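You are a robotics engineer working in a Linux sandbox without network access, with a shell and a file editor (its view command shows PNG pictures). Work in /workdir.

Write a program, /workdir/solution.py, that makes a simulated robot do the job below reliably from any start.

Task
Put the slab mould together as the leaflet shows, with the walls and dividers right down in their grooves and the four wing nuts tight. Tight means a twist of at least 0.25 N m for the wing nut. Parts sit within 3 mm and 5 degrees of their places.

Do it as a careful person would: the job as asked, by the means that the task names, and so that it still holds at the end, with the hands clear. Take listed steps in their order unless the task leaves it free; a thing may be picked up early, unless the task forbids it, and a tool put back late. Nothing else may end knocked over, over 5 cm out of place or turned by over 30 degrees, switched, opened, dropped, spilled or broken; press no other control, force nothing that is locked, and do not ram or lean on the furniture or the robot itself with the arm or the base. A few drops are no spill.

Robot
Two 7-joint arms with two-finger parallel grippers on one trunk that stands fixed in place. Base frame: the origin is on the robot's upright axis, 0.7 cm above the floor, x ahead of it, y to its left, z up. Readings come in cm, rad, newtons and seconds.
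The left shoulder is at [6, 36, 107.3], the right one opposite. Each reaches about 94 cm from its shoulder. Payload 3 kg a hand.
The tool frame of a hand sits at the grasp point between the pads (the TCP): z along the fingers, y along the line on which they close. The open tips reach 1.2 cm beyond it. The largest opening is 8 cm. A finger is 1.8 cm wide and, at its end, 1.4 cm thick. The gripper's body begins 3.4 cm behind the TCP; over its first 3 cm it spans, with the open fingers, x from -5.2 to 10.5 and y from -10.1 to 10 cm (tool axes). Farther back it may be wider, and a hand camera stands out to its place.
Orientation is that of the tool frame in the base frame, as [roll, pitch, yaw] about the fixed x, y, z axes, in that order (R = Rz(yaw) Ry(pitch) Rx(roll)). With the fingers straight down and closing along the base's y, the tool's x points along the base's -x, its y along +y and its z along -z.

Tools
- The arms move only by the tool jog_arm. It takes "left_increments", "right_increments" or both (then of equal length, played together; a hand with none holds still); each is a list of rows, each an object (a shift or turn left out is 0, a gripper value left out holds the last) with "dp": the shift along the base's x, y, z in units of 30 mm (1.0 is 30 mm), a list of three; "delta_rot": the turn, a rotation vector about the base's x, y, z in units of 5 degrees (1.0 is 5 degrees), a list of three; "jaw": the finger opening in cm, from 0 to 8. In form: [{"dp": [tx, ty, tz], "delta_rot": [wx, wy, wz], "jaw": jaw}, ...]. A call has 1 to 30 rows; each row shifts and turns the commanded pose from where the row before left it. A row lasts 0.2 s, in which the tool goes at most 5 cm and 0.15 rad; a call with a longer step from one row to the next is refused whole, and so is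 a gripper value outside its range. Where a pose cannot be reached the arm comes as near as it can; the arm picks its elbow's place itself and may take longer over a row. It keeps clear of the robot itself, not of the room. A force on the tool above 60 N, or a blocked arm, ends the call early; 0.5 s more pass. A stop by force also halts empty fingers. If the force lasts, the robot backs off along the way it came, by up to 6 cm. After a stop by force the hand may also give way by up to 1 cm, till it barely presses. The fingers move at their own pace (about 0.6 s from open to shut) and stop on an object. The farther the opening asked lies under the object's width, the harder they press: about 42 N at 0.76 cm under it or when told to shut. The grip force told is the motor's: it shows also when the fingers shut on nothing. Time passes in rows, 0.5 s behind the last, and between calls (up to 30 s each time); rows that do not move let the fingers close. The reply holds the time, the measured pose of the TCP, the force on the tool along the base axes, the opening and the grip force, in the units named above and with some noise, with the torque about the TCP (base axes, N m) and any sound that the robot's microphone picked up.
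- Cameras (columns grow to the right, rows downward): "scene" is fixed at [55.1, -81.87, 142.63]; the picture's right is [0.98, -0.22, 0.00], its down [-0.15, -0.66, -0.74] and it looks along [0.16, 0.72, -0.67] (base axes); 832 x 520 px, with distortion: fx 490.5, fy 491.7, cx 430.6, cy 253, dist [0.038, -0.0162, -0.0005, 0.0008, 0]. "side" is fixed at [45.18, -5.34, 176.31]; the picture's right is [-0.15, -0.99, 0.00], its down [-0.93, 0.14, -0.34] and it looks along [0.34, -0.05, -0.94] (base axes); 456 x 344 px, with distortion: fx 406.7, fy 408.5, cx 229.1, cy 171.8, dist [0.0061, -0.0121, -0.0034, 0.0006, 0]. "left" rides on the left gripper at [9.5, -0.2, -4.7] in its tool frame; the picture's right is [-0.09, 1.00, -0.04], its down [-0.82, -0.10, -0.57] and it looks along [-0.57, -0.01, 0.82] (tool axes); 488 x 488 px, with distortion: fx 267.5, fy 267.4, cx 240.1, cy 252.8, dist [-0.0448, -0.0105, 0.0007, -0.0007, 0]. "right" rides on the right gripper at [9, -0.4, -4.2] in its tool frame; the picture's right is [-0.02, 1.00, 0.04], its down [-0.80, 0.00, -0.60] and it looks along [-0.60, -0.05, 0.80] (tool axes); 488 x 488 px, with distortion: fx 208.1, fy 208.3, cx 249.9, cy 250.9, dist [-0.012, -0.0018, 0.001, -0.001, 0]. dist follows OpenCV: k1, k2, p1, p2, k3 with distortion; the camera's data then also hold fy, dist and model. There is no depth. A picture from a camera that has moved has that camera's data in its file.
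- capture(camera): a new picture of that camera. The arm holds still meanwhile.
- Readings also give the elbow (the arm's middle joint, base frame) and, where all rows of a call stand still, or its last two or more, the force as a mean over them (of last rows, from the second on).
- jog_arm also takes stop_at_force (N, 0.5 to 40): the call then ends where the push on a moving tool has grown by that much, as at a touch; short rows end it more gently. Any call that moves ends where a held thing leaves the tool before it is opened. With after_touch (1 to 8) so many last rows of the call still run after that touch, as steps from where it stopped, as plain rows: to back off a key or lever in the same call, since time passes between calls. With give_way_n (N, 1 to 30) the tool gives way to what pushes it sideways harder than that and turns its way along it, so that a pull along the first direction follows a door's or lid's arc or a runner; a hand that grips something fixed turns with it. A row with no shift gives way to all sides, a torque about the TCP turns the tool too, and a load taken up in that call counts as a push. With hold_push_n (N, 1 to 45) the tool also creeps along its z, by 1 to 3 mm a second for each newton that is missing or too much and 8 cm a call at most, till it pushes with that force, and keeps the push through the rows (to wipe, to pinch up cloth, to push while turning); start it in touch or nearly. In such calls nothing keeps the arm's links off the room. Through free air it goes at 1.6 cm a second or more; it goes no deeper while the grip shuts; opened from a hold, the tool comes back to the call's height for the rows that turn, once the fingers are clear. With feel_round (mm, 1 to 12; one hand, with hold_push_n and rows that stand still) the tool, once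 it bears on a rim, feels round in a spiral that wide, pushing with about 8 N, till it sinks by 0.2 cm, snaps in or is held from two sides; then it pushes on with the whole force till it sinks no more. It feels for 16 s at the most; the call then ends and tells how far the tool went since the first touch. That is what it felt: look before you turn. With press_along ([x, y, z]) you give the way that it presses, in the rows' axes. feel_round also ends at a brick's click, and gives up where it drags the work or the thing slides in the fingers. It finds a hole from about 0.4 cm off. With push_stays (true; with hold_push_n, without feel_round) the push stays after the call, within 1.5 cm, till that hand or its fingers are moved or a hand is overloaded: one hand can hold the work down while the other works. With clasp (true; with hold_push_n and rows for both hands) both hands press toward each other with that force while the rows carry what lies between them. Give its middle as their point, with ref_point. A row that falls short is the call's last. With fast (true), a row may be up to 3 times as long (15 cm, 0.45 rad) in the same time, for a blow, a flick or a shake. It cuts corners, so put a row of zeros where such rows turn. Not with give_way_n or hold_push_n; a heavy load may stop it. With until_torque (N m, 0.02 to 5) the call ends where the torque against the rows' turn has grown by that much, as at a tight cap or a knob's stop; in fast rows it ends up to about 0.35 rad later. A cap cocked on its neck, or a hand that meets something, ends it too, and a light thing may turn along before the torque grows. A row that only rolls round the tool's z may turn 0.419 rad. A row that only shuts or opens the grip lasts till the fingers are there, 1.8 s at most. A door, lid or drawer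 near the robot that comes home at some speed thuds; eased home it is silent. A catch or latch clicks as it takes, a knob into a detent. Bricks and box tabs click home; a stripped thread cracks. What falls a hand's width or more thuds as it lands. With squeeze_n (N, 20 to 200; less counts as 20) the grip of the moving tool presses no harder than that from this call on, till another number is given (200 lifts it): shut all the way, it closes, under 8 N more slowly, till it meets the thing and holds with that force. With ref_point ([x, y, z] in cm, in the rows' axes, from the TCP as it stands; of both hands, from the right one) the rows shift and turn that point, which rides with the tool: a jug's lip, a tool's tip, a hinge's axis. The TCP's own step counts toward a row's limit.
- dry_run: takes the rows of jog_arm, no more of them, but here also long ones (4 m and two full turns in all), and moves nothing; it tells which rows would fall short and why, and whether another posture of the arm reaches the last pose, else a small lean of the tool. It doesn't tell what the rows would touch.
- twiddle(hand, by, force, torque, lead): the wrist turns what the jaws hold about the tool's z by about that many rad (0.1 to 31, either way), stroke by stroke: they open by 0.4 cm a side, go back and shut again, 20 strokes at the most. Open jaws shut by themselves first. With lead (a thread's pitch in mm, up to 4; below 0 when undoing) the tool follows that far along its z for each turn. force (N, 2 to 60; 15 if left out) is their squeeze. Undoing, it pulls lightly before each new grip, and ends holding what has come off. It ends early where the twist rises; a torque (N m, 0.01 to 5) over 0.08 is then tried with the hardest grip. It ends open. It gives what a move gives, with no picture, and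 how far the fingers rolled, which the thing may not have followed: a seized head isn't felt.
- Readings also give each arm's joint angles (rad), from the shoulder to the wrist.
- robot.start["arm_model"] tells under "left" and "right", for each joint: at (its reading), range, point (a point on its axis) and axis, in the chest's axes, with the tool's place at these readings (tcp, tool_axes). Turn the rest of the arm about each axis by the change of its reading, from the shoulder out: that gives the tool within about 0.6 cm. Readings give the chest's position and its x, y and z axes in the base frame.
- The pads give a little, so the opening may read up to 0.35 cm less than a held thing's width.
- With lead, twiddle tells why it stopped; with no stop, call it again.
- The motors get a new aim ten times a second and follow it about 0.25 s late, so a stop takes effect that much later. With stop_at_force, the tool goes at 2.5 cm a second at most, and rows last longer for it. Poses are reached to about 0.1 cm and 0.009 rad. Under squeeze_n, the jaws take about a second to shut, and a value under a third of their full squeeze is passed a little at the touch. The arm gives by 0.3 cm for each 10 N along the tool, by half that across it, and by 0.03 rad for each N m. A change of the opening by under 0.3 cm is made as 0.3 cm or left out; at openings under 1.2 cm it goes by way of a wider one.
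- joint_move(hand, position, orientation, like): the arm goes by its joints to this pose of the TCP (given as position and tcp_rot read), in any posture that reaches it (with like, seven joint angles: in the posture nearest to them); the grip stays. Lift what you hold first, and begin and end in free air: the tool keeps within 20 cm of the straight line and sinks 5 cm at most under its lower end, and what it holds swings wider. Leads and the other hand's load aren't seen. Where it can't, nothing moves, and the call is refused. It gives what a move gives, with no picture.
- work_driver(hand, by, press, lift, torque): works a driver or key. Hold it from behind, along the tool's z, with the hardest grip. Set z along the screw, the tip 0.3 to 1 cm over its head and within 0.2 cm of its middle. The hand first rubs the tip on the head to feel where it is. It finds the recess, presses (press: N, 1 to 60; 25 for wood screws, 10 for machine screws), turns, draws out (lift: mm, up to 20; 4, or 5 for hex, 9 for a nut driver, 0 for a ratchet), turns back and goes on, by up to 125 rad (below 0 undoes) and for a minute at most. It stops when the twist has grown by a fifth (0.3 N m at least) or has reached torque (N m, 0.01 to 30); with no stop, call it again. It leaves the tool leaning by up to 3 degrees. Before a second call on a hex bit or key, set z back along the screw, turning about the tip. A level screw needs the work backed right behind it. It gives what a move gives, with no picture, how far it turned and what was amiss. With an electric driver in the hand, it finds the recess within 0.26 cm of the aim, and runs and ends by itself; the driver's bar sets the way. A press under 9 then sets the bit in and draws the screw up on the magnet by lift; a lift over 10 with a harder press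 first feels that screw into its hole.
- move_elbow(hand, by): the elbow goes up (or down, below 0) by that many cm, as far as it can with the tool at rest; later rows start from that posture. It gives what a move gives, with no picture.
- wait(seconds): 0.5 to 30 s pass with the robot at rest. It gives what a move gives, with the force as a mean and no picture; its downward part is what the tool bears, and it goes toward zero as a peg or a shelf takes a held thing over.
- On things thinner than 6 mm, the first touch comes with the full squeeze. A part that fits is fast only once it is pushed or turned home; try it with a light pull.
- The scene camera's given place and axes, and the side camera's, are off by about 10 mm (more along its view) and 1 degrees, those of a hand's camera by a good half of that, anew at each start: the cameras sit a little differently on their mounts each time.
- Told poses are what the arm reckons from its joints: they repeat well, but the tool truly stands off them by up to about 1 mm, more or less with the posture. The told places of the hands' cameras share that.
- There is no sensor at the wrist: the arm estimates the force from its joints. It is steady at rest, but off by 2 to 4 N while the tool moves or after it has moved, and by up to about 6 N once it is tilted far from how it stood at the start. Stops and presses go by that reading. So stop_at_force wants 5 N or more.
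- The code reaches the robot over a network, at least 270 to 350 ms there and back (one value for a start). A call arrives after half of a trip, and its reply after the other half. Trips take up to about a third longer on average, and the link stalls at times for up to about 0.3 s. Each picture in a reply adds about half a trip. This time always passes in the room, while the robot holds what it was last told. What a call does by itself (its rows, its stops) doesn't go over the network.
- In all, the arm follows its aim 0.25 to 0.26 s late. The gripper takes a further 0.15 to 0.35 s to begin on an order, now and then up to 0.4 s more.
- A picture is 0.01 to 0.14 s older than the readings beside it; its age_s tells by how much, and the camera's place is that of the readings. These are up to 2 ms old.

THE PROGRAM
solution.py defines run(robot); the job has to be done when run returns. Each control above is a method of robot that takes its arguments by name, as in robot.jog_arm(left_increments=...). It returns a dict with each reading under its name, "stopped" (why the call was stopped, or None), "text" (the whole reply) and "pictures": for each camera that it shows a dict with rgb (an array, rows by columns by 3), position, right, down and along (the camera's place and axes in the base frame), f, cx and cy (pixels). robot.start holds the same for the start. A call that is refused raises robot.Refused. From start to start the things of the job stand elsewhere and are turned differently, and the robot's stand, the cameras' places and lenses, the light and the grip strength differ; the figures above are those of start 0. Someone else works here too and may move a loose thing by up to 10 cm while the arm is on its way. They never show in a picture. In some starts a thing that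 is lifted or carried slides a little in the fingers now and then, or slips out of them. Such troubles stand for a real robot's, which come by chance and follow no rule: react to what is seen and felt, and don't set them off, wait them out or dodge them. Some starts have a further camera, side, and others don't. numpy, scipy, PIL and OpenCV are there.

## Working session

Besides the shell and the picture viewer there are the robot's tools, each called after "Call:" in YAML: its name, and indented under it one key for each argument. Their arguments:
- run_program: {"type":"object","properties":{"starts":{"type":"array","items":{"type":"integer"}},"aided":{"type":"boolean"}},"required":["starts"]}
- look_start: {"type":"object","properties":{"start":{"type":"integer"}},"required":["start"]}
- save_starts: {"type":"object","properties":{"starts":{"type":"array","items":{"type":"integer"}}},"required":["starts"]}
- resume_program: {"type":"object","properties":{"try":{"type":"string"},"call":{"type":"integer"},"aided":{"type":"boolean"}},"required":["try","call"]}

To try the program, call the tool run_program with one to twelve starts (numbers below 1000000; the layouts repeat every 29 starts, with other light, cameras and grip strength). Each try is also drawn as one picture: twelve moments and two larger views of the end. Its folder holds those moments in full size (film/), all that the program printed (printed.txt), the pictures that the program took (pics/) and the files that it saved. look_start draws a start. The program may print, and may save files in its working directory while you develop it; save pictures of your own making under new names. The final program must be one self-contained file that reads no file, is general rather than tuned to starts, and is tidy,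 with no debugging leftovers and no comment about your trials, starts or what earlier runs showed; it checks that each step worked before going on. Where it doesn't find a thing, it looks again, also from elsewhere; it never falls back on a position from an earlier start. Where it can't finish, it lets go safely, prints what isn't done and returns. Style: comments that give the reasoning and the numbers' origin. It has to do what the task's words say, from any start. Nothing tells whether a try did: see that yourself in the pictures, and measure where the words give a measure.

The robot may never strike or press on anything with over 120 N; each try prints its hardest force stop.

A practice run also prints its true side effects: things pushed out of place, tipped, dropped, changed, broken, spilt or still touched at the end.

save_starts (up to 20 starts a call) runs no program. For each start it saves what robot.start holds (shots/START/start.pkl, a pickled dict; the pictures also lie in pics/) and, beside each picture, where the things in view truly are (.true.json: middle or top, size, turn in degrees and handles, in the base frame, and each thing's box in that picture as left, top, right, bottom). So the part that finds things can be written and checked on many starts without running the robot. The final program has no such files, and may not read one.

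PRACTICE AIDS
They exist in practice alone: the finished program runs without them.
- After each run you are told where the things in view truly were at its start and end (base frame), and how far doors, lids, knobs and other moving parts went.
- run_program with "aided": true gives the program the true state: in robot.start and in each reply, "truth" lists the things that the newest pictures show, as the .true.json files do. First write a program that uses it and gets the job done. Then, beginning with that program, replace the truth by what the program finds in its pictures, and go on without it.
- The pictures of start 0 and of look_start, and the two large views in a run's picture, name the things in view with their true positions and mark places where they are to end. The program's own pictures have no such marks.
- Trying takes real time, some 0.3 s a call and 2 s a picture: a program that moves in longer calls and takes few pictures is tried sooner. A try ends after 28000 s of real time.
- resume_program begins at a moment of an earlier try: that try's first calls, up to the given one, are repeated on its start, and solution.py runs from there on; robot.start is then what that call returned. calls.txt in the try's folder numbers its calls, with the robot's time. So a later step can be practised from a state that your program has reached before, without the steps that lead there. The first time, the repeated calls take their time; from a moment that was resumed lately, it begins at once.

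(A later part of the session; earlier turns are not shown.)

```bash
cd /workdir && cat src/f_job.py
```

```text
# --------------------------------------------------------------------------
# The assembly
# --------------------------------------------------------------------------

FREE_STROKES = 7     # of the 10 or more half turns, at 0.1 a turn, from a stud's tip to the bar
FAST, SLOW = 23, 8   # degrees a row, on a free thread and toward the end
WINGS_CLEAR = 4.8    # the wings, 3.6 across, have to pass between the open fingers
TIGHT = 0.55         # N m: the 0.25 asked for, and the 0.3 by which the arm's estimate can be off
HOLD_DOWN = 15.0     # N: 20 from the nut, friction then bears several times that twist
HALF_TURN = pose(rotation=turn(180 * Z))


class Job(Handler):
    def __init__(self, robot):
        super().__init__(robot)
        # A degenerate fit in numpy or Qhull is worth another look, like any other trouble.
        self.setbacks = (Trouble, robot.Refused, ValueError, RuntimeError)
        self.base_in_reach = self.walls_in_doubt = False
        self.early_moves = KIT["wing nut"]   # how many more tries are worth it to clear nuts out of the way
        self.unchecked = []   # nuts on their studs that are not known to be tight
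        self.run_down = []    # nuts that have been down on their bar

    # ---- Bringing the base within reach

    def overreach(self, base):
        """By how much the hardest of the empty places lies beyond easy reach."""
        worst = -np.inf
        for kind, arms, slot in self.duties:
            place, beyond = base @ slot, []
            for arm in arms:
                way = (place[:3, 3] - arm.shoulder)[:2]
                # Gripping a long part off its middle, or leaning along it, gains about 6.
                gain = 0 if kind == "wing nut" else 6 * abs(unit(way) @ place[:2, 0])
                beyond.append(np.linalg.norm(way) - gain - (arm.upper + arm.fore + arm.offset - 3))
            worst = max(worst, min(beyond))
        return worst

    def plan_pull(self):
        """Where to slide the base, and the parts that lie in its way."""
        self.duties = [(kind, self.arms if kind == "wing nut" else
                        {self.nearest_arm(b.centre) for b in self.loose if b.kind == kind} or self.arms, slot)
                       for kind in KIT for slot in self.slots(kind)]
        start, shape = self.mould.pose, self.shapes["base"]
        rim = shape.points[shape.points[:, 2] < shape.low[2] + 0.01][::2] + 0.4 * Z

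        def outline_gap(body, path):
            """Distance, seen from above, from the moving base to a body."""
            points = np.concatenate([apply(inverse(p), body.points) for p in path])
            return (abs(points[:, :2]) - shape.high[:2]).max(1).min()

        options = []
        for back, aside, spin in itertools.product(range(-2, 21), range(-12, 13, 2), range(-20, 21, 5)):
            goal = pose(start[:3, 3] + (-back, aside, 0), turn(spin * Z) @ start[:3, :3])
            # It may jut over the table's edge only so far that pressing a wall in can't tip it.
            jut = -self.bench.inside(apply(goal, np.array([11.25 * X, -11.25 * X, 8.25 * Y, -8.25 * Y]) * shape.scale)).min()
            if jut < 2.5:
                beyond = self.overreach(goal)
                options.append((max(0, beyond + 1) + 4 * max(0, beyond - 0.8) + 0.5 * max(0, jut + 2)
                                + 0.4 * (self.footroom(goal) < 0.3).sum() + 0.03 * np.hypot(back, aside) + 0.02 * abs(spin), goal))
        best = (np.inf, start, [])
        for cost, goal in sorted(options, key=lambda o: o[0]):
            if cost >= best[0]:
                break
            path = [between(start, goal, share) for share in np.linspace(0.2, 1, 5)]
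            for body in self.boards + [b for b in self.fixtures if b.kind == "leaflet"]:
                cost += 3 * max(0, min(0.7, outline_gap(body, [start])) - outline_gap(body, path))
            blocking = [b for b in self.loose if outline_gap(b, path) < min(0.5, outline_gap(b, [start]) - 0.1)]
            cost += sum({"wing nut": 1.0, "clamp bar": 2.5}.get(b.kind, 8.0) for b in blocking)
            # The hand will need room between the finished mould and the nuts.
            cost += sum(0.03 * max(0, 5 - outline_gap(b, [goal]).clip(0)) ** 2 for b in self.loose if b.kind == "wing nut")
            if cost < best[0]:
                best = (cost, goal, blocking)
        log('pull',start[:2,3],'->',best[1][:2,3],'spin',apart(start,best[1])[1],'cost',best[0],'beyond',self.overreach(best[1]),'inside',self.bench.inside(best[1][:3,3]),[b.kind for b in best[2]]) #D
        return best[1:]

    def hemmed_in(self, base):
        """The nuts that are fairly easy to grip now, but hardly beside the finished mould."""
        nuts, later = [b for b in self.loose if b.kind == "wing nut"], copy.copy(self)
        solids = [apply(slot, corners) for kind in KIT for slot in self.slots(kind) for corners in self.shapes[kind].solids]
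        later.mould, later.loose = Body("base", Shape(self.mould.shape.solids + solids), base), []
        log('hemmed',np.round([later.cost_to_lift(n) for n in nuts]),np.round([self.cost_to_lift(n) for n in nuts])) #D
        return [nut for nut in nuts if later.cost_to_lift(nut) > max(12, self.cost_to_lift(nut) + 3)]

    def make_ready(self):
        """Take one step toward having the base within reach and the nuts clear of it."""
        goal, blocking = self.plan_pull()
        if apart(self.mould.pose, goal)[0] < 2.5 and self.overreach(self.mould.pose) < max(0.5, self.overreach(goal) + 0.5):
            goal, blocking = self.mould.pose, []
        if not blocking and self.early_moves:
            blocking, self.early_moves = self.hemmed_in(goal), self.early_moves - 1
        if blocking:
            self.move_aside(blocking[:1], [self.mould.at(between(self.mould.pose, goal, share)) for share in (0.5, 1)])
        elif goal is self.mould.pose:
            self.base_in_reach = True
        else:
            self.pull_base(goal)

    def pull_base(self, goal):
        """Slide the base nearer by its two front studs, one in each hand."""
        left, right = self.arms
        start = self.mould.pose
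        self.locate_mould(self.look_at(right, [(self.mould.centre, yaw, 55, 27) for yaw in (0, 70)]))
        if apart(start, self.mould.pose)[0] > 1:
            return
        start = self.mould.pose
        studs = apply(start, np.array([(x, y, STUD_TOP) for x, y in STUDS]) * self.shapes["base"].scale)
        studs = sorted(sorted(studs, key=lambda s: s[0])[:2], key=lambda s: -s[1])
        yaw = heading(studs[1] - studs[0])
        holds = {left: hand_pose(studs[0] - 2.6 * Z, yaw), right: hand_pose(studs[1] - 2.6 * Z, yaw + 180)}
        for arm in (right, left):
            self.travel(arm, shifted(holds[arm], 6 * Z), 2.5)
        for arm in self.arms:
            if arm.lower(6, 0.5) > 0.3:
                raise Trouble("the fingers met something above a stud")
        for arm in self.arms:
            arm.grip(0.0)
        if all(0.25 < arm.opening < 0.9 for arm in self.arms):
            motions = [between(start, goal, k / 25) @ inverse(start) for k in range(1, 26)]
            rows = {arm.name + "_increments": arm.rows([motion @ arm.aim for motion in motions]) for arm in self.arms}
            # It slides with under 10 N; much more means that it has run into something.
            left.readings.update(self.robot.jog_arm(**rows, stop_at_force=20))
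            log('pulled',left.readings['stopped'],[a.read('ft_force') for a in self.arms]) #D
            ends = [arm.pose[:3, 3] for arm in self.arms]
            spin = turn((heading(ends[1] - ends[0]) - yaw) * Z)
            self.mould.pose = pose((np.mean(ends, 0) - spin @ np.mean(studs, 0)) * (1, 1, 0), spin) @ start
        for arm in self.arms:
            arm.aim = arm.pose
            arm.grip(2.5)
        for arm in self.arms:
            arm.lift(6)
        self.park(right)
        self.locate_mould(self.look_at(left, [(self.mould.centre, yaw, 55, 27) for yaw in (-90, -20)]))
        self.base_in_reach = apart(self.mould.pose, goal)[0] < 1.5

    # ---- Walls, dividers and bars

    def vantage(self, arm, goal, highest):
        """The pose from which the other hand best sees what the holding hand's camera,
        which looks along the load, can't: how the load has slid and tipped in the grip."""
        watcher, depth = arm.other, self.travel_in(arm.load.kind)
        part = arm.load.at(shifted(goal, (depth - 0.5) * Z))
        tools = [shifted(goal, rise * Z) @ inverse(arm.load.pose) for rise in (depth, 0, highest + 1)]
        best, least = None, np.inf
        for yaw, dip in itertools.product(range(0, 360, 15), (22, 36, 50)):
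            for distance in (21, 24, 27, 30, 34, 39):
                tool = watcher.watching(part.centre - 1.5 * Z, yaw, dip, distance)
                if (watcher.reaches(tool, 1.5, 30) and all(watcher.room(tool, t) > 4 for t in tools)
                        and self.clearance(watcher, tool, 8) >= 2):
                    points, _, _, gradients = watcher.imagine(tool, tools[0]).edges(part, self.things())
                    levers = leverage(part.pose, points, gradients)[:, [0, 2, 4]]
                    # What counts is the doubt at the part's ends, where a degree is about 0.2 cm.
                    doubt = np.diag(np.linalg.inv(levers.T @ levers + np.eye(3))) @ (1, 1, 0.2 ** 2)
                    if doubt < least:
                        best, least = tool, doubt
                    break
        if best is None:
            raise Trouble("the other hand finds no place to watch from")
        log('vantage',pp(best),least**.5) #D
        return best

    def measure(self, arm, part):
        """Where a part in or under the hand is, from both hands' cameras. The mould is
        fitted in the same pictures, so that the arms' and cameras' own errors cancel."""
        views = near, far = arm.look(), arm.other.look()
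        self.locate_mould([far], [part])
        seen_from_afar = self.mould.pose
        hunt(self.mould, [near], self.loose + [part], (0.1, 0.1, 0.07, 0, 0, 0.2))
        far.told = self.mould.pose @ inverse(seen_from_afar) @ far.told
        refine({self.mould: (0.1, 0.1, 0.05, 0, 0, 0.3)}, views, self.loose + [part], trim=CAMERA_ERROR)
        # Between flat pads a part can only slide and swivel; a large slip has to prove itself.
        fits = []
        for slip, handicap in ((0.1, 0.0), (0.6, 0.06)):
            fit = part.at(part.pose)
            hunt(fit, views, self.things(), (slip, 0.04, slip, 0, 10 * slip, 0))
            refine({fit: (0.2, 0.05, 0.2, 0.02, 1, 0.1)}, views, self.things(), reaches=(3, 2, 2))
            fits.append((edge_share(fit, views, self.things()) - handicap, fit))
        share, fit = max(fits, key=lambda f: f[0])
        _d=inverse(part.pose)@fit.pose; log('   in hand',_d[:3,3],rotvec_of(_d[:3,:3]),'shares',[round(float(f[0]),2) for f in fits],'arms',self.mould.centre-seen_from_afar[:3,3],'views',[v.index for v in views]); NOTES.setdefault('fits',[]).append(([(v.index,v.trim,v.told) for v in views],part.kind,fit.pose,self.mould.pose,[(b.kind,b.pose) for b in self.placed],part.pose)) #D
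        if share < 0.3:
            raise Trouble(f"can't make out the {part.kind}")
        return fit

    def measure_load(self, arm, slot):
        """The load's pose in its slot's frame."""
        self.check_load(arm)
        part = self.measure(arm, arm.load.at(arm.pose @ arm.load.pose))
        slip = inverse(arm.pose @ arm.load.pose) @ part.pose
        arm.load.pose = nudged(arm.load.pose, np.r_[slip[:3, 3] * (1, 0, 1), rotvec_of(slip[:3, :3]) * Y])
        arm.aim = arm.pose
        return inverse(self.mould.pose @ slot) @ part.pose

    def insert(self, arm, slot):
        """Line the load up over its slot, work it in and press it home."""
        kind, depth = arm.load.kind, self.travel_in(arm.load.kind)
        ends = np.outer((-0.5, 0.5), arm.load.shape.size * X)

        def tool_at(height, along=0.0):
            """The tool's pose that holds the load square and this far above its seat."""
            seat = self.mould.pose @ slot
            return seat @ pose((along, 0, height)) @ inverse(seat @ offset) @ arm.pose

        # Till the mould has been seen again the load stays above its studs.
        over_studs = self.shapes["base"].high[2] + 1.2 - arm.load.at(slot).corners[:, 2].min()
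        vantage = self.vantage(arm, self.mould.pose @ slot, over_studs)
        if self.way(arm.other, arm.other.pose, vantage, 8, True):
            self.travel(arm.other, vantage, 8)
        self.carry(arm, shifted(self.mould.pose @ slot, over_studs * Z))
        self.travel(arm.other, vantage, 8)
        for width in (0.15, 0.22, 0.3):
            for _ in range(4):
                offset = self.measure_load(arm, slot)
                log('  hover error',offset[:3,3]-(depth+.6)*Z,rotvec_of(offset[:3,:3])) #D
                if abs(apply(offset, ends) - ends - (depth + 0.6) * Z).max() < 0.3:
                    break
                arm.slide(tool_at(depth + 0.6), 0.5, stop_at_force=10)
            # An end that catches on the rim swivels the part under less force than
            # the arm can feel, so the cameras check that both ends have entered.
            sunk = np.zeros(2)
            for sweep in (width, 1.4 * width, 1.4 * width):
                # Where one end is in, going a little more than the play that way frees the other.
                entry = tool_at(depth - 0.2, 0.15 * np.dot(sunk > 0.3, (-1, 1)))
                arm.slide(shifted(entry, max(0, arm.aim[2, 3] - entry[2, 3] - 0.4) * Z), 0.3, stop_at_force=20)
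                arm.wiggle(entry, self.mould.pose @ slot, sweep, min(0.5, depth - 0.2), stop_at_force=25)
                _f=arm.read('ft_force') #D
                offset = self.measure_load(arm, slot)
                sunk = depth - apply(offset, ends)[:, 2]
                log('  entered',sunk,'off',offset[:2,3],rotvec_of(offset[:3,:3]),_f) #D
                if sunk.min() > 0.3:
                    break
            home = tool_at(0)
            if sunk.min() > 0.3 and self.press_home(arm, home, self.mould.pose @ slot):
                break
            arm.lift(home[2, 3] + depth + 0.8 - arm.aim[2, 3])
        else:
            raise Trouble(f"the {kind} does not go in")
        part = self.measure(arm, self.release(arm).at(self.mould.pose @ slot))
        _d=inverse(self.mould.pose@slot)@part.pose; log('  SEATED',kind,_d[:3,3],rotvec_of(_d[:3,:3])) #D
        self.loose.append(part)
        if not self.accept(part, slot, sure=0.25):   # these pictures are good to about 0.15
            raise Trouble(f"the {kind} is not in its place")

    def accept(self, part, slot, sure):
        """Count a loose part as in, if it is. Where it seems off by more than `sure`, touch
        decides: a part can be right down only in its grooves or on its studs."""
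        seat = self.mould.pose @ slot
        # Its grooves and slots are hidden there, so only its outline is compared.
< truncated lines 249-401 >
...d_up(arm, at) @ HALF_TURN)
        views = [arm.look()]
        for _ in range(2):
            arm.spin(-90)
            views.append(arm.look())
        self.locate_mould(views)
        return views

    def start_nut(self, arm, slot):
        """Set the held nut on its stud and turn it till the thread holds it."""
        def over_stud(rise):
            """The tool's pose with the nut's foot this far above the stud's tip."""
            centre = (self.mould.pose @ slot)[:3, 3] + (self.travel_in("wing nut") + rise) * Z
            tool = self.wound_up(arm, centre)
            return shifted(tool, centre - apply(tool, arm.load.centre))

        views = self.circle(arm, over_stud(2.5)[:3, 3])
        self.check_load(arm)
        # The bar, which fills these pictures, has play; the stud itself has the last word.
        tip = apply(self.mould.pose, (*slot[:2, 3], self.shapes["base"].high[2]))
        stud = Body("stud", STUD_TIP, pose(tip))
        hunt(stud, views, [], (0.1, 0.1, 0.03, 0, 0, 0))
        refine({stud: (0.2, 0.2, 0.05, 0, 0, 0)}, views, [], trim=ARM_ERROR, reaches=(3, 2, 2))
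        log('  stud',stud.centre-tip,edge_share(stud, views, [])) #D
        if edge_share(stud, views, []) > 0.45:
            self.mould.pose = shifted(self.mould.pose, (stud.centre - tip).clip(-0.25, 0.25) * (1, 1, 0))
        for feel in (0, 0, 3, 5):
            arm.settle(over_stud(0.5))
            arm.lower(1.2, 0.15, 5.0)
            log('  on stud',arm.pose[2,3]-over_stud(0)[2,3],arm.read('ft_force')) #D
            if feel:
                arm.send([{}] * 2, hold_push_n=8, feel_round=feel)
                arm.aim = arm.pose
                log('  felt',arm.pose[:3,3]-over_stud(0)[:3,3],arm.readings['text'][-400:]) #D
            arm.spin(180, hold_push_n=6)
            arm.aim = pressed = arm.pose
            log('  turned',arm.pose[2,3]-over_stud(0)[2,3],arm.read('ft_force'),arm.read('wrist_torque'),arm.opening) #D
            # A nut whose thread has taken holds against a light pull.
            arm.slide(shifted(pressed, 0.6 * Z), 0.1, stop_at_force=12)
            log('  pulled',arm.pose[2,3]-pressed[2,3],arm.read('ft_force'),arm.opening) #D
            self.check_load(arm)
            if arm.pose[2, 3] - pressed[2, 3] < 0.4:
                return
            arm.lift(0.5)
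            arm.spin(-180)
        raise Trouble("the nut does not take the thread")

    def nut_hold(self, arm, nut):
        """The pose that holds a nut on its stud by the hub, as near wound up as the wings
        allow, and the turn that is left from there. The fingertips stay 0.45 above the
        bar, so that the same height serves from the first turn to the last."""
        on_stud = self.mould.pose @ nut.pose
        tool = self.wound_up(arm, on_stud[:3, 3] + (nut.shape.low[2] + 1.2 + 0.45) * Z)
        further = wrapped(2 * (heading(on_stud[:3, 0]) - heading(tool[:3, 0])), about=-60) / 2
        return pose(tool[:3, 3], turn(further * Z) @ tool[:3, :3]), 180 + further

    def let_go_of_nut(self, arm, nut):
        nut.pose = pose(nut.centre, turn(heading((inverse(self.mould.pose) @ arm.pose)[:3, 0]) * Z))
        arm.grip(WINGS_CLEAR)

    def screw(self, arm, nut, speeds, torque, ease=0):
        """From open fingers round the nut, turn it by half turns, one for each of the speeds, till
        it takes this torque; then undo it by `ease`. Returns the turn and whether it got so tight."""
        turned, tight = 0.0, False
        for speed in speeds:
            hold, angle = self.nut_hold(arm, nut)
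            arm.spin(arm.posture(arm.aim)[2] - arm.posture(hold)[2])
            arm.settle(hold, 0.15)
            arm.grip(0.0)
            _w=arm.opening #D
            if not 0.9 < arm.opening < 1.8:
                if 0.4 < arm.opening < 0.9:   # a bare stud: the nut has fallen off
                    self.take_from_mould(nut)
                    self.unchecked.remove(nut)
                # Else the pads met the wings, which lag behind the hand once the nut is tight.
                nut.pose = nut.pose @ pose(rotation=turn(35 * Z))
                arm.grip(WINGS_CLEAR)
                raise Trouble("the fingers missed the nut's hub")
            tight = bool(arm.spin(angle, speed, until_torque=torque))
            turned += arm.posture(hold)[2] - arm.posture(arm.pose)[2]
            log('  stroke',round(turned),'of',round(angle),arm.pose[:3,3]-hold[:3,3],_w,arm.opening,arm.read('ft_force'),arm.read('wrist_torque')) #D
            if tight and ease:
                arm.spin(-min(ease, arm.roll_range[1] - 10 - arm.posture(arm.aim)[2]), SLOW)
            self.let_go_of_nut(arm, nut)
            if tight:
                break
        arm.lift(4)
        return turned, tight

    def advance_nut(self):
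        """Take one nut a step further: stand it up, pass it across, or screw it on."""
        def by_hub(grasp):
            return grasp[2, 2] < -0.999 and abs(grasp[0, 0]) > 0.95 and abs(grasp[0, 3]) < 0.1

        def on_studs(slots):
            return [(0, self.mould.pose @ slot @ pose(1.2 * Z, turn(yaw * Z))) for slot in slots for yaw in (0, 90, 180, 270)]

        def plan_for(nut):
            if nut.pose[2, 2] < 0.9:
                return None
            # Where no arm reaches both the nut and a stud, it changes hands on a clamp bar.
            bars = [self.mould.pose @ b.pose @ pose((x, 0, (b.shape.size[2] + nut.shape.size[2]) / 2), turn(yaw * Z))
                    for b in self.placed if b.kind == "clamp bar" and nut.centre[2] < self.mould.centre[2] + WALL_TOP
                    for x in (-4, 0, 4) for yaw in (0, 180)]
            bars = [(20 + sum(strain(arm, hand_pose(goal[:3, 3] + 4 * X)) for arm in self.arms)
                     + 0.3 * max(0, 10 - self.bench.inside(goal[:3, 3])), goal) for goal in bars]
            return self.plan(nut, self.arms, on_studs(self.slots("wing nut")) + bars, by_hub)

        nuts = self.loose_parts("wing nut")
        plan = min(filter(None, map(plan_for, nuts)), key=lambda p: p.cost, default=None)
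        if plan is None:
            self.move_aside(nuts, useful=plan_for)
            return
        self.inspect(plan.arm, plan.part)
        plan = plan_for(plan.part) if plan.part in self.loose else None
        if plan is None:
            return
        arm = plan.arm
        slot = min(self.slots("wing nut"), key=lambda s: apart(self.mould.pose @ s, plan.goal)[0])
        self.pick(plan)
        if apart(self.mould.pose @ slot, plan.goal)[0] > 3:
            self.set_down(arm, plan.goal)
            return
        self.park(arm.other)
        self.start_nut(arm, slot)
        arm.load, nut = None, self.add_to_mould("wing nut", slot)
        self.let_go_of_nut(arm, nut)
        self.unchecked.append(nut)
        # Nothing holds the mould yet, so the nut stays short of the bar and the twist low.
        self.screw(arm, nut, [FAST] * FREE_STROKES, 0.3)

    def plan_hold_down(self, nut):
        """The arm for a nut and, in the mould's frame, the pose in which the other hand's fingertips
        stand on a bar or a long wall: within the table's edge and clear of the turning hand."""
        at, options = self.nut_hold(self.arms[0], nut)[0][:3, 3], []
        tops = [apply(self.mould.pose @ b.pose, (x, 0, b.shape.high[2]))
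                for b in self.placed if b.kind in ("clamp bar", "long wall") for x in (-5, -2.5, 0, 2.5, 5)]
        for arm, top, yaw, lean in itertools.product(self.arms, tops, range(0, 360, 45), (0, -20, 20, 32)):
            # Leaning, the fingertips stand on an edge of theirs.
            tool = hand_pose(top, heading(self.mould.pose[:3, 0]) + yaw, lean) @ pose((-0.9 * np.sign(lean), 0, -1.2))
            lever, inside = np.linalg.norm(top - at), self.bench.inside(top)
            if lever > 16 and inside > 1:
                options.append((strain(arm, self.wound_up(arm, at)) + strain(arm.other, tool)
                                + 0.15 * abs(lean) + max(0, 8 - inside) - 0.3 * lever, arm, tool))
        for cost, arm, tool in sorted(options, key=lambda o: o[0]):
            turning = [self.wound_up(arm, at + rise * Z) @ pose(rotation=turn(angle * Z))
                       for angle in range(-30, 211, 30) for rise in (0, 4)]
            if (cost < np.inf and self.clearance(arm.other, shifted(tool, 3 * Z), 0) >= 2
                    and min(b.gap(self.things(), 2) for b in gripper(tool, 0)[1:]) > 1.3   # the nuts still stand high
                    and all(arm.room(hand, shifted(tool, rise * Z)) > 3.2 for hand in turning for rise in (0, 5))):
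                log('pin',nut.centre[:2].round(),arm.name,(inverse(self.mould.pose)@tool)[:2,3].round(),pp(tool),cost,self.bench.inside(tool[:3,3])) #D
                return arm, inverse(self.mould.pose) @ tool
        raise Trouble("found no way to hold the mould down")

    def hold_down(self, nut):
        """A loose mould would turn along with a tight nut and swing off the table. So one hand
        presses it down, and the other, which is returned, comes over the nut."""
        arm, place = self.plan_hold_down(nut)
        holder = arm.other

        def over_nut():
            return self.nut_hold(arm, nut)[0][:3, 3] + 4 * Z

        self.travel(holder, shifted(self.mould.pose @ place, 5 * Z), 0)
        self.travel(arm, self.wound_up(arm, over_nut()) @ HALF_TURN, WINGS_CLEAR)
        self.locate_mould([arm.look(), holder.look()])
        self.travel(holder, shifted(self.mould.pose @ place, 5 * Z))
        holder.lower(6)
        # The arm flexes outward as it presses; drawing back as much keeps the mould in reach.
        holder.slide(shifted(holder.aim, -0.06 * X), 0.008, hold_push_n=HOLD_DOWN, press_along=[0, 0, -1], push_stays=True)
        holder.aim = holder.pose
        log('  pinned',(holder.pose-self.mould.pose@place)[:3,3],holder.read('ft_force'),holder.readings['text'][:0]) #D
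        self.circle(arm, over_nut())
        log('  holds',(holder.pose-self.mould.pose@place)[:3,3],holder.read('ft_force')) #D
        if apart(holder.pose, self.mould.pose @ place)[0] > 1 or holder.read("ft_force")[2] < HOLD_DOWN / 2:
            raise Trouble("the other hand does not hold the mould down")
        return arm

    def tighten(self):
        """Tighten the nut whose turn it is. If it still turned far, parts may have
        settled under it, so all the nuts are tried once more."""
        nut = self.unchecked[0]
        arm = self.hold_down(nut)
        hold = self.nut_hold(arm, nut)[0]
        arm.spin(arm.posture(arm.aim)[2] - arm.posture(hold)[2])
        arm.settle(shifted(hold, 4 * Z))
        if arm.lower(4) > 0.3:
            raise Trouble("the fingers met something above a nut")
        # A bar juts over the walls, so the first nut to come down on it levers its other
        # end up. That nut is eased off again, and has another turn after the second.
        first = all(abs(b.centre[0] - nut.centre[0]) > 1 for b in self.run_down)
        turned, tight = self.screw(arm, nut, [SLOW / 2] + [SLOW] * 17, TIGHT, ease=130 * first)
        log('NUT',nut.centre[:2].round(),arm.name,round(turned),tight,arm.other.read('ft_force'),(arm.other.pose-arm.other.aim)[:3,3]) #D
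        arm.other.aim = arm.other.pose
        arm.other.lift(5)
        if not tight:
            raise Trouble("a nut turns without getting tight")
        self.run_down.append(nut)
        self.unchecked.remove(nut)
        if first or turned > 45:   # the pads alone slip by up to 25 degrees before they meet the wings
            self.unchecked += [b for b in self.placed if b.kind == "wing nut" and b not in self.unchecked]

    # ---- The whole job

    def recover(self):
        """After trouble: put down what is still held and rise clear."""
        for arm in self.arms:
            arm.aim = arm.pose
            if arm.load and arm.opening < max(0.12, arm.load_width - 0.5):
                arm.load = None
            if arm.load:
                self.park(arm.other)
                self.set_down(arm, arm.load_origin)

    def persist(self, step, done, tries):
        """Repeat a step till it is done, recovering from trouble on the way."""
        for attempt in range(tries):
            if done():
                return
            if attempt % 6 == 0:   # a grasp that failed may have been unlucky only
                self.tried.clear()
            try:
                checkpoint(self,(next((k for k in KIT if self.slots(k)),'tighten'),) if self.base_in_reach else step.__name__) #D
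                self.recover()
                step()
            except self.setbacks as trouble:
                print("Trying again:", trouble)
                self.walls_in_doubt = True
                log('TROUBLE',trouble if isinstance(trouble,Trouble) else _tb.format_exc()); self.troubles=getattr(self,'troubles',0)+1 #D
                if self.troubles>MAX_TROUBLES: raise KeyError('too many troubles') #D
        if not done():
            raise Trouble("gave up after repeated tries")

    def next_step(self):
        """Work on the first of the leaflet's steps that is not done."""
        kind = next((kind for kind in KIT if self.slots(kind)), None)
        if kind is None:
            self.tighten()
        elif kind == "wing nut":
            self.advance_nut()
        # A bar would clamp a leaning wall as it is.
        elif not self.placed or not (self.walls_in_doubt or kind == "clamp bar") or self.check_long_walls():
            self.walls_in_doubt = False
            self.slab_step(kind)

    def assemble(self):
        self.persist(self.survey, lambda: self.surveyed, 3)
        self.persist(self.make_ready, lambda: self.base_in_reach, 14)
        total = sum(KIT.values())
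        for count in range(1, total + 1):
            self.persist(self.next_step, lambda count=count: len(self.placed) >= count, 16)
        self.persist(self.next_step, lambda: len(self.placed) == total and not self.unchecked, 40)

    def stand_back(self):
        """Leave nothing in the hands, take them clear, and tell what is not done."""
        with contextlib.suppress(*self.setbacks):
            self.recover()
        for arm in self.arms:
            with contextlib.suppress(*self.setbacks):
                if arm.load:   # it has no way back to its place: lay it on what is below
                    arm.lower(arm.aim[2, 3] - self.bench.height)
                    self.release(arm)
                self.park(arm)
        for kind, count in KIT.items():
            left_out = count - sum(b.kind == kind for b in self.placed)
            if left_out:
                print(f"Not done: {kind}, {left_out} of {count} not in place")
        if self.unchecked:
            print(f"Not done: wing nut, {len(self.unchecked)} not known to be tight")


def run(robot):
    job = Job(robot)
    try:
        job.assemble()
        print("The mould is together and its four nuts are tight.")
    except Trouble as trouble:
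        print("Stopping:", trouble)
    job.stand_back()
```

```bash
cd /workdir && cat src/e_handling.py
```

```text
# --------------------------------------------------------------------------
# Picking up and setting down
# --------------------------------------------------------------------------

# `grasp` is the tool's pose in the part's frame, `goal` the pose the part is to get.
Plan = collections.namedtuple("Plan", "cost arm part grasp opening goal")
NO_PLAN = Plan(np.inf, *[None] * 5)
BACK_OFF = 12.0  # how far from its grasp a hand is clear of a slab that the other one holds


def tip_depth(lean):
    """How far below the TCP the leaning fingertips end, with 0.2 to spare."""
    return 1.4 * np.cos(np.radians(lean)) + 0.95 * abs(np.sin(np.radians(lean)))


def lies_flat(part):
    return bool(abs(part.pose[2, 2]) < 0.65)


def footing(slab):
    """A frame along the slab, level across it, at the height of its lowest long edge."""
    along = slab.pose[:3, 0]
    across = unit(np.cross(Z, along))
    frame = pose(slab.centre, np.column_stack([along, across, np.cross(along, across)]))
    return frame @ pose(apply(inverse(frame), slab.corners)[:, 2].min() * Z)


def squared(part):
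    """The part as it will stand between shut pads: they set a leaning slab straight."""
    if part.kind == "wing nut" or lies_flat(part):
        return part
    return part.at(footing(part) @ pose(part.shape.high * Z, turn(180 * (part.pose[2, 2] < 0) * X)))


def slab_grasps(part):
    reach, (_, thickness, height) = part.shape.size[0] / 2 - 0.6, part.shape.size
    for offset, yaw in itertools.product(np.linspace(-reach, reach, 2 * int(reach / 1.2) + 1), (0, 180)):
        if lies_flat(part):
            # The other hand has to take it over, 9 away on the side without the camera.
            ahead = offset if yaw else -offset
            for lean, rise in itertools.product((0, -10, 10, -20, 20), np.arange(0, thickness - 0.25, 0.37)):
                if ahead + reach > 9:
                    yield (0.06 * (ahead - 4.5) ** 2 + 0.2 * abs(lean) + 6 * rise,
                           hand_pose((offset, 0, tip_depth(lean) + rise), yaw, lean))
        else:
            low = height < 2.5   # far-leaning pads would hold it by a corner only
            for lean, depth in itertools.product((0, -10, 10, -20, 20) + (() if low else (-28, 28, -36, -44)),
                                                 (1.2,) if low else (1.2, 0.3)):
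                yield (0.3 * abs(offset) + 0.08 * offset ** 2 + (0.2 if low else 0.08) * abs(lean) + (depth < 1),
                       hand_pose((offset, 0, max(height - depth, tip_depth(lean))), yaw, lean))


def nut_grasps(lying):
    for quarter, off in itertools.product(range(0, 360, 90), (0, -15, 15, -30, 30)):
        # Along the bore of a lying nut a finger would jam between the wings, so it
        # takes the hub's top. That is also high enough to clear a board's edge.
        by_top = lying and quarter % 180 == 0
        if by_top:
            leans = (0, 10, 20, 30, -20) if abs(off) < 30 else ()
        else:
            leans = (0, 10, 15, -15, -30) + ((21, 26, 31, -40, -48, -55) if lying and not off else ())
        for lean in leans:
            for aside in (0,) if lean else (0, -0.6, 0.6):
                yield (5 * by_top + 0.2 * abs(lean) + (0.25 if lying else 0.15) * abs(off) + 8 * abs(aside),
                       hand_pose((tip_depth(lean) + 0.7 * by_top) * Z, quarter + off, lean) @ pose(aside * X))


def grasps(part):
    """Grasps from above as (cost, grasp), the plainest first."""
    if part.kind == "wing nut":   # aimed at the middle of the wings' outer edges
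        foot = pose((*apply(part.pose, 0.3 * Z)[:2], part.corners[:, 2].min()), turn(heading(part.pose[:3, 0]) * Z))
        tools = nut_grasps(lies_flat(part))
    else:
        foot, tools = footing(part), slab_grasps(part)
    return sorted(((cost, inverse(part.pose) @ foot @ tool) for cost, tool in tools), key=lambda g: g[0])


def touches(slab, move):
    """The (cost, pose) ways for the shut fingertips to begin a move, given in the slab's footing."""
    foot, (length, thickness, _) = footing(slab), slab.shape.size
    middle = slab.centre[2] - foot[2, 3]
    for yaw, lean, off in itertools.product((0, 90, 180, 270), (0, -20, 20, 30), (0, -0.5, 0.5, -1, 1)):
        half_depth, half_width = (1.5, 0.9) if yaw % 180 else (1.2, 1.4)   # of the fingertips
        on_face = middle + thickness / 2 + tip_depth(lean)
        if not lies_flat(slab):
            spots = [(-np.sign(move[0]) * (length / 2 + half_depth + 0.7), off * (half_width - 0.4),
                      max(middle + 1, tip_depth(lean) + 0.2))]
        elif move[0]:
            spots = [(off * (length / 2 - 2), aside * slab.shape.size[2], on_face) for aside in (0, -0.25, 0.25)]
        else:   # pressed off its middle, it would swing round when dragged sideways
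            spots = [(0, off, on_face)]
        for spot in spots:
            yield abs(off) + abs(spot[1]) + 0.1 * abs(lean), foot @ hand_pose(spot, yaw, lean)


def span(part, tool):
    """The opening at which the pads meet the part."""
    return 2 * abs(apply(inverse(tool), part.corners)[:, 1]).max()


def strain(arm, tool):
    """A cost that grows toward full stretch, a straight wrist or a roll stop; infinite out of reach."""
    if not (arm.reaches(tool, 0.7) and arm.reaches(shifted(tool, 9 * Z), 0.4)):
        return np.inf
    spare, bend, roll = arm.posture(tool)[:3]
    return (max(0.0, 3.0 - spare) + 15 * max(0.0, 1.3 - spare) + 0.5 * max(0.0, 28 - bend)
            + max(0.0, abs(roll - arm.roll_range.mean()) - 100) / 50)


def by_wing_tips(grasp):
    """Whether a grasp on a nut that lies on its side can stand it up: the pads close
    square to the bore, and the hand does not come from the foot's side."""
    return abs(grasp[2, 1]) < 0.1 and grasp[2, 2] < 0.1


@contextlib.contextmanager
def supposing(part, other_pose):
    true_pose, part.pose = part.pose, other_pose
    try:
        yield
    finally:
        part.pose = true_pose


class Handler(Scene):
    """Plans and does the moves that bring a part from one place to another."""

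    def __init__(self, robot):
        super().__init__(robot)
        self.tried = []   # the tool's poses at the latest picks

    def hand_gap(self, arm, tool, opening, part):
        """Room around the fingers at this pose. The bulk of the hand, whose
        place is less sure, needs 0.5 more, and 2 from what it can't rise above."""
        fingers, *bulk = gripper(tool, opening)
        things = self.things(but=[part])
        tall = [thing for thing in things if thing.kind in ("room", "leaflet")]
        return min(fingers.gap(things), *(min(b.gap(things, 1.5) - 0.5, b.gap(tall, 3) - 2) for b in bulk),
                   *(thing.outside(arm.balls(tool)).min() - LINK_RADIUS - 1.6 * (thing in tall) for thing in things))

    def buried(self, part):
        """Whether a slab rests on the part and would come up with it."""
        lifted = part.at(shifted(part.pose, Z))
        return any(lifted.gap([b]) < min(-0.15, part.gap([b]) - 0.2)
                   for b in self.loose if b is not part and b.kind != "wing nut")

    def plan(self, part, arms, goals, allowed=lambda grasp: True, useful=lambda: True):
        """The cheapest way to bring the part to one of the (cost, pose) goals, or None.
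        `useful` is asked with the part at a goal, and tells if the work can go on from there."""
        @functools.lru_cache(maxsize=None)
        def leads_on(k):
            with supposing(part, goals[k][1]):
                return useful()

        if self.buried(part):
            return None
        best, gripped = NO_PLAN, squared(part)
        for (cost, grasp), arm in itertools.product(grasps(gripped), arms):
            tool = gripped.pose @ grasp
            # A part that is still where it was gripped before has had no luck with that grasp.
            failures = sum(np.all(abs(tool - old)[:3, 3] < (0.8, 0.8, 0.5)) and abs(tool[:3, 1] @ old[:3, 1]) > 0.95
                           for old in self.tried)
            if cost >= best.cost or failures > 1 or not allowed(grasp):
                continue
            cost += strain(arm, tool) + 4 * failures
            if cost >= best.cost or min(b.gap([part]) for b in gripper(tool, 8)[1:]) < 0.4:
                continue
            # Share the free room between the fingers' insides and outsides.
            plays = list(itertools.takewhile(
                lambda play: self.hand_gap(arm, tool, span(part, tool) + 2 * play, part) >= min(play, 0.3) - 0.05,
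                [play for play in (0.12, 0.2, 0.3, 0.45, 0.7) if cost + 1.2 / play < best.cost]))
            if not plays:
                continue
            cost, opening = cost + 1.2 / plays[-1], span(part, tool) + 2 * plays[-1]
            for total, k in sorted((cost + extra + strain(arm, goal @ grasp), k) for k, (extra, goal) in enumerate(goals)
                                   if cost + extra < best.cost):
                if total < best.cost and self.hand_gap(arm, goals[k][1] @ grasp, opening, part) > 0 and leads_on(k):
                    best = Plan(total, arm, part, grasp, opening, goals[k][1])
        return best if best.arm else None

    def cost_to_lift(self, part):
        return (self.plan(part, self.arms, [(0, part.pose)]) or NO_PLAN).cost

    def pick(self, plan):
        arm, part = plan.arm, plan.part
        gripped = squared(part)
        tool = gripped.pose @ plan.grasp
        log('pick',arm.name,part.kind,pp(tool),'off',plan.grasp[:3,3],'open',plan.opening,'cost',plan.cost) #D
        rise = part.corners[:, 2].max() + 2.5 - tool[2, 3]
        self.tried.append(tool)
        self.travel(arm, shifted(tool, rise * Z), plan.opening)
        arm.settle(shifted(tool, rise * Z))
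        # Someone may have moved the part while the hand was on its way.
        there = colour_share(part, [arm.look()], self.things(), unseen=1.0)
        log('  there',there,'opening',arm.opening) #D
        if there < 0.4:
            self.loose.remove(part)
            raise Trouble(f"the {part.kind} has moved")
        left = arm.lower(rise)
        if left > 0.3:
            raise Trouble(f"the fingers met something above the {part.kind}")
        by_tips = part.kind == "wing nut" and abs(plan.grasp[0, 1]) > 0.7
        if lies_flat(part) and (by_tips or "divider" in part.kind):
            # On their sides these are gripped very low: find the support by touch.
            arm.lower(0.7, 0.1, 5.0)
            arm.lift(0.06)
        arm.grip(0.0)
        log('  left',left,'grip',arm.opening,'span',span(gripped,tool),'dz',arm.pose[2,3]-tool[2,3],arm.read('ft_force')) #D
        # The pads give, so the opening reads up to 0.35 under the true width.
        width = span(gripped, tool)
        least = width - 0.4 if part.kind != "wing nut" else part.shape.size[0] - 0.6 if by_tips else 0.6
        if not max(0.15, least) < arm.opening < width + 0.25:
            arm.grip(plan.opening)
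            raise Trouble(f"the fingers missed the {part.kind}")
        self.loose.remove(part)
        # Closing centres the part and lines it up; along the pads it stays as it stood.
        held = inverse(plan.grasp)
        held[[0, 2], 3] = (inverse(arm.pose) @ gripped.pose)[[0, 2], 3]
        arm.load, arm.load_width, arm.load_origin = part.at(held), arm.opening, gripped.pose

    def check_load(self, arm):
        if arm.opening < max(0.12, arm.load_width - 0.5):
            kind, arm.load = arm.load.kind, None
            raise Trouble(f"the {kind} slipped out of the fingers")

    def carry(self, arm, goal):
        self.travel(arm, goal @ inverse(arm.load.pose))
        self.check_load(arm)

    def release(self, arm):
        """Let go of the load and rise clear of it; returns it where it was left."""
        part, arm.load = arm.load.at(arm.pose @ arm.load.pose), None
        arm.grip(min(8.0, arm.opening + 1.2))
        arm.lift(part.corners[:, 2].max() + 3 - arm.pose[2, 3])
        return part

    def set_down(self, arm, goal):
        self.carry(arm, shifted(goal, (RACK + 1) * Z))
        left = arm.lower(RACK + 2.8, 0.25, 5.0)
        log('  set down',pp(arm.pose),'left',left-1.8,arm.read('ft_force')) #D
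        arm.lift(0.05)
        part = self.release(arm)
        if part.pose[2, 2] > 0.7:   # it rocks onto its foot
            foot = apply(part.pose, part.shape.low * Z) * (1, 1, 0) + part.at(goal).corners[:, 2].min() * Z
            part.pose = pose(foot - part.shape.low * Z, turn(swing(part.pose[:3, 2], Z)) @ part.pose[:3, :3])
        self.loose.append(part)

    def free_spots(self, arm, part, avoid=()):
        """Plain, level patches on the table or a board with room for the part, as
        (point, yaw), the roomiest first. A nut's patch has room for a leaning hand too."""
        across = arm.side * self.bench.axes[:, 1]
        near = self.bench.middle + (self.bench.inside(self.bench.middle) - 10).clip(None, 15) * -self.bench.axes[:, 0]
        views = self.look_at(arm, [(near + aside * across, 0, 70, 28) for aside in (18, 30, 42)])
        self.update(views)
        grid, found = Grid(near[:2] + 28 * across[:2], (18, 30), 0.5), []
        things = [b for b in self.things(but=[part]) if b.kind not in ("table", "board")] + list(avoid)
        patch = (Grid((3, 0), (5.2, 2.2), 0.5) if part.kind == "wing nut" else
                 Grid((0, 0), (part.shape.size[0] / 2 + 0.5, 2.2), 0.5)).points(0).reshape(-1, 3)
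        for rise in (0, BOARD):
            cells = grid.points(self.bench.height + rise)
            plain = grid.agreed(grid.layers(views, "plain", cells[0, 0, 2], things), 0.4, least=1) > 0.5
            green = grid.agreed(grid.layers(views, "table", cells[0, 0, 2], things), 0.5, least=1) > 0.5
            plain &= (green == (rise == 0)) & (self.bench.inside(cells) > 1.5)
            spots = [s for s in cells[::3, ::3][plain[::3, ::3]] if strain(arm, hand_pose(s + 3 * (X + Z))) == 0]
            for spot, yaw in itertools.product(spots, range(0, 360, 30)):
                if grid.lookup(plain, spot + patch @ turn(yaw * Z).T).all():
                    along = spot + 0.5 * Z + np.outer(np.linspace(-0.5, 0.5, 9), turn(yaw * Z) @ (part.shape.size * X))
                    room = min(b.outside(along).min() * (3 if b.kind == "wing nut" else 1) for b in things)
                    merit = min(room, 12) + min(self.bench.inside(spot), 8) - 0.05 * np.linalg.norm(spot - part.centre)
                    found += [(merit, spot, yaw)] * int(room > 2.5)
        spots = []
        for _, spot, yaw in sorted(found, key=lambda f: -f[0]):
            alike = [np.linalg.norm(spot - other) for other, other_yaw in spots if other_yaw == yaw]
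            if len(alike) < 5 and min(alike, default=9) > 4:
                spots.append((spot, yaw))
        log('free spots',len(found),len(spots),spots[:2]) #D
        return spots

    def plan_aside(self, part, arm, spots, useful):
        """The plan that stands a part on one of the spots. Where a nut that lies on its
        side has no room for that, the plan lays it where it has."""
        lying = part.kind == "wing nut" and part.pose[2, 2] < 0.9

        def resting_at(spot, yaw, tip, roll=0):
            rotation = turn(yaw * Z) @ turn(tip * X) @ turn(roll * Z)
            return pose(spot - (part.shape.corners @ rotation[2]).min() * Z, rotation)

        def goals(tips, yaws):
            roll = heading(part.pose[2, 1::-1]) if lying else 0
            return [(0.05 * rank + 0.07 * (tip - tips[0]) ** 2, resting_at(spot, spot_yaw + yaw, tip, roll))
                    for (rank, (spot, spot_yaw)), yaw, tip in itertools.product(enumerate(spots), yaws, tips)]

        def stand_up():
            # Near the table the hand can lean through 80 degrees at best, but a nut let
            # go about 30 degrees from upright rocks onto its foot (it topples at 42).
            return self.plan(part, [arm], goals((25, 30, 35, 38), (-90,)), by_wing_tips)

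        def stand_up_if_toppled():
            foot = np.r_[part.centre[:2], part.corners[:, 2].min()]
            with supposing(part, resting_at(foot, heading(part.pose[:3, 0]), TOPPLED)):
                return stand_up()

        if lying:
            as_it_lies = goals((angle_between(part.pose[:3, 2], Z),), (0, 90, 180, 270))
            return stand_up() or self.plan(part, [arm], as_it_lies, useful=lambda: useful() or stand_up_if_toppled())
        if part.pose[2, 2] < -0.65:   # a divider on its head is let go leaning, to be stood up from its side
            return self.plan(part, [arm], goals((160,), (0,)))
        return self.plan(part, [arm], goals((0,), (0, 90) if part.kind == "wing nut" else (0,)), useful=useful)

    def move_aside(self, parts, avoid=(), useful=lambda part: True):
        """Bring the first of these parts that can be moved to a place with room around it."""
        arm = self.nearest_arm(parts[0].centre)
        spots = self.free_spots(arm, parts[0], avoid)
        for part in parts:
            plan_now = functools.partial(self.plan_aside, part, arm, spots, functools.partial(useful, part))
            if part in self.loose and (part is parts[-1] or plan_now()):
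                self.inspect(arm, part)
                plan = part in self.loose and plan_now()
                if plan:
                    log('aside',part.kind,'to',plan.goal[:3,3],plan.goal[2,:3],pp(plan.goal@plan.grasp)) #D
                    self.pick(plan)
                    self.set_down(arm, plan.goal)
            if part not in self.loose:   # moved, or seen elsewhere: plan afresh
                return
        if not self.shove_free(parts[-1]):
            raise Trouble(f"found no way to move the {parts[0].kind}")

    def cost_if_pushed(self, part, push, cost_after):
        """The cost of the work that follows a push; infinite where the part can't go there."""
        moved, glance = part.at(shifted(part.pose, push)), 0.06 * np.linalg.norm(push)   # it slides along what it grazes
        cost = sum(3 if b.kind == "wing nut" else np.inf for b in self.things(but=[part])
                   if moved.gap([b]) < min(-0.1 if b.kind == "board" else 0.05, part.gap([b], 2) - 0.15 - glance))
        if cost == np.inf or self.bench.inside((moved.corners + moved.centre) / 2).min() < 0:
            return np.inf
        with supposing(part, moved.pose):
            return cost + cost_after() + np.linalg.norm(push)

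    def shove(self, part, cost_after):
        """Move a part with the shut fingertips till it juts out past whatever stands too
        near for a finger: push it by its end or, where it lies flat, drag it by its face.
        `cost_after` is asked with the part moved. Returns whether there was a way to."""
        foot, flat, options = footing(part), lies_flat(part), []
        moves = [way * distance * X for way in (-1, 1) for distance in (3.5, 6, 9, 12)]
        for move in moves + flat * [distance * Y for distance in (-4, -2, 2, 4)]:
            push = foot[:3, :3] @ move * (1, 1, 0)
            cost = self.cost_if_pushed(part, push, cost_after)
            for arm, (extra, start) in itertools.product(self.arms, touches(part, move)) if cost < np.inf else ():
                tools = [shifted(start, share * (push + 0.7 * unit(push))) for share in np.linspace(0, 1, 6)]
                total = cost + extra + max(strain(arm, tools[0]), strain(arm, tools[-1]))
                if total < np.inf and (not flat or self.bench.inside(tools[-1][:3, 3]) > 1.5):
                    options.append((total, arm, tools))
        for _, arm, tools in sorted(options, key=lambda o: o[0]):
            if all(self.hand_gap(arm, tool, 0, part) > 0.1 for tool in tools[::-1]):
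                log('shove',part.kind,len(options),_,pp(tools[0]),(tools[-1]-tools[0])[:2,3]) #D
                self.push(part, arm, tools[0], tools[-1])
                return True
        log('shove',part.kind,len(options),[]) #D
        return False

    def shove_free(self, part):
        """Shove a part that can't be gripped to where it can or, failing that, more into
        the open. Returns whether that was needed and could be done."""
        def crowding(limit=np.inf):
            near = [b.outside(part.points) < 2.5 for b in self.things(but=[part]) if b.kind not in ("table", "board")]
            percent = 100 * np.any(near, axis=0).mean()
            return percent if percent < limit else np.inf

        return self.cost_to_lift(part) == np.inf and (self.shove(part, functools.partial(self.cost_to_lift, part))
                                                      or self.shove(part, functools.partial(crowding, crowding() - 5)))

    def push(self, part, arm, start, end):
        way = unit((end - start)[:3, 3])
        self.travel(arm, shifted(start, 5 * Z), 0)
        if lies_flat(part):
            arm.lower(6)
            # The rubber pads hold it better than the table does.
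            arm.slide(shifted(arm.aim, (end - start)[:3, 3]), 0.3, hold_push_n=6, stop_at_force=15)
            arm.aim = arm.pose
        elif arm.lower(5) < 0.3:
            arm.slide(end, 0.3, stop_at_force=10)
            arm.slide(shifted(arm.aim, -0.7 * way))
        part.pose = shifted(part.pose, max(0, (arm.pose - start)[:3, 3] @ way) * way)
        arm.lift(5)

    def plan_taking(self, first, goals, way, gap):
        """The plan by which the other hand, its camera facing this way along the part,
        takes the part to a goal from this far beside the first hand."""
        part, taker, opening = first.part, first.arm.other, first.part.shape.size[1] + 3.5
        holding, best = gripper(first.grasp, 8), NO_PLAN
        for cost, grasp in grasps(part.at(pose())):
            if cost < best.cost and way * grasp[0, 0] > 0 and all(b.gap(holding, gap) >= gap for b in gripper(grasp, opening)):
                for extra, goal in goals:
                    total = cost + extra + strain(taker, goal @ grasp)
                    if total < best.cost and self.hand_gap(taker, goal @ grasp, opening - 2, part) > 0:
                        best = Plan(total, taker, part, grasp, opening, goal)
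        return best

    def meeting_place(self, first, second):
        """The part's pose, above the mould, at which both hands can hold it; or None."""
        options, tilt = [], turn(swing((first.grasp + second.grasp)[:3, 2], -Z))
        for x, y, yaw in itertools.product((52, 58, 64), (-10, 0, 10), range(0, 360, 15)):
            meeting = pose((x, y, self.mould.centre[2] + 17), turn(yaw * Z) @ tilt)
            tools = {plan.arm: [meeting @ plan.grasp @ pose(-back * Z) for back in (0, BACK_OFF)] for plan in (first, second)}
            cost = sum(strain(arm, tool) for arm in tools for tool in tools[arm])
            if cost < np.inf and all(self.clearance(arm, tool, 8) >= 2 for arm in tools for tool in tools[arm]):
                room = first.arm.room(tools[first.arm][0], tools[second.arm][1])
                options += [(cost - room + 0.1 * abs(y) + 0.1 * abs(x - 64), meeting)] * int(room > 3.2)
        log('meet',first.part.kind,first.cost,first.grasp[:3,3],second.cost,second.grasp[:3,3],len(options)) #D
        return min(options, key=lambda o: o[0], default=(0, None))[1]

    def plan_hand_over(self, part, goals):
        """A slab that lies flat can be gripped by its edges only, and has to go in by its
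        faces. Returns one plan to bring it to where the hands meet, both canted by 45
        degrees, and one for the other hand to take it on to a goal."""
        firsts = [self.plan(part, [arm], [(0, part.pose)], lambda grasp, way=way: way * grasp[0, 0] > 0)
                  for arm in self.arms for way in (-1, 1)]
        pairs = [(first, self.plan_taking(first, goals, way, gap))
                 for first in filter(None, firsts) for way in (-1, 1) for gap in (2, 4)]
        for first, second in sorted(pairs, key=lambda pair: pair[0].cost + pair[1].cost):
            meeting = self.meeting_place(first, second) if second.arm else None
            if meeting is not None:
                return first._replace(goal=meeting), second
        raise Trouble(f"found no way to stand the {part.kind} up")

    def hand_over(self, first, second):
        holder, taker = first.arm, second.arm
        self.park(taker)
        self.pick(first)
        self.carry(holder, first.goal)
        tool = holder.pose @ holder.load.pose @ second.grasp
        self.travel(taker, tool @ pose(-BACK_OFF * Z), second.opening)
        if not taker.slide(tool, 0.5, stop_at_force=12):
            taker.grip(0.0)
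        log('handover',pp(holder.pose),pp(taker.pose),apart(taker.pose,tool),taker.opening,holder.opening,taker.read('ft_force')) #D
        if not -0.25 < taker.opening - first.part.shape.size[1] < 0.3:
            taker.grip(second.opening)
            taker.slide(tool @ pose(-BACK_OFF * Z))
            raise Trouble(f"the other hand missed the {first.part.kind}")
        taker.load, holder.load = first.part.at(inverse(second.grasp)), None
        taker.load.pose[2, 3] += (inverse(taker.pose) @ tool)[2, 3]
        holder.grip(8.0)
        holder.slide(holder.aim @ pose(-BACK_OFF * Z))
        taker.load_width, taker.load_origin = taker.opening, second.goal

    def nearest_arm(self, point):
        return min(self.arms, key=lambda arm: np.linalg.norm(point - arm.shoulder))
```

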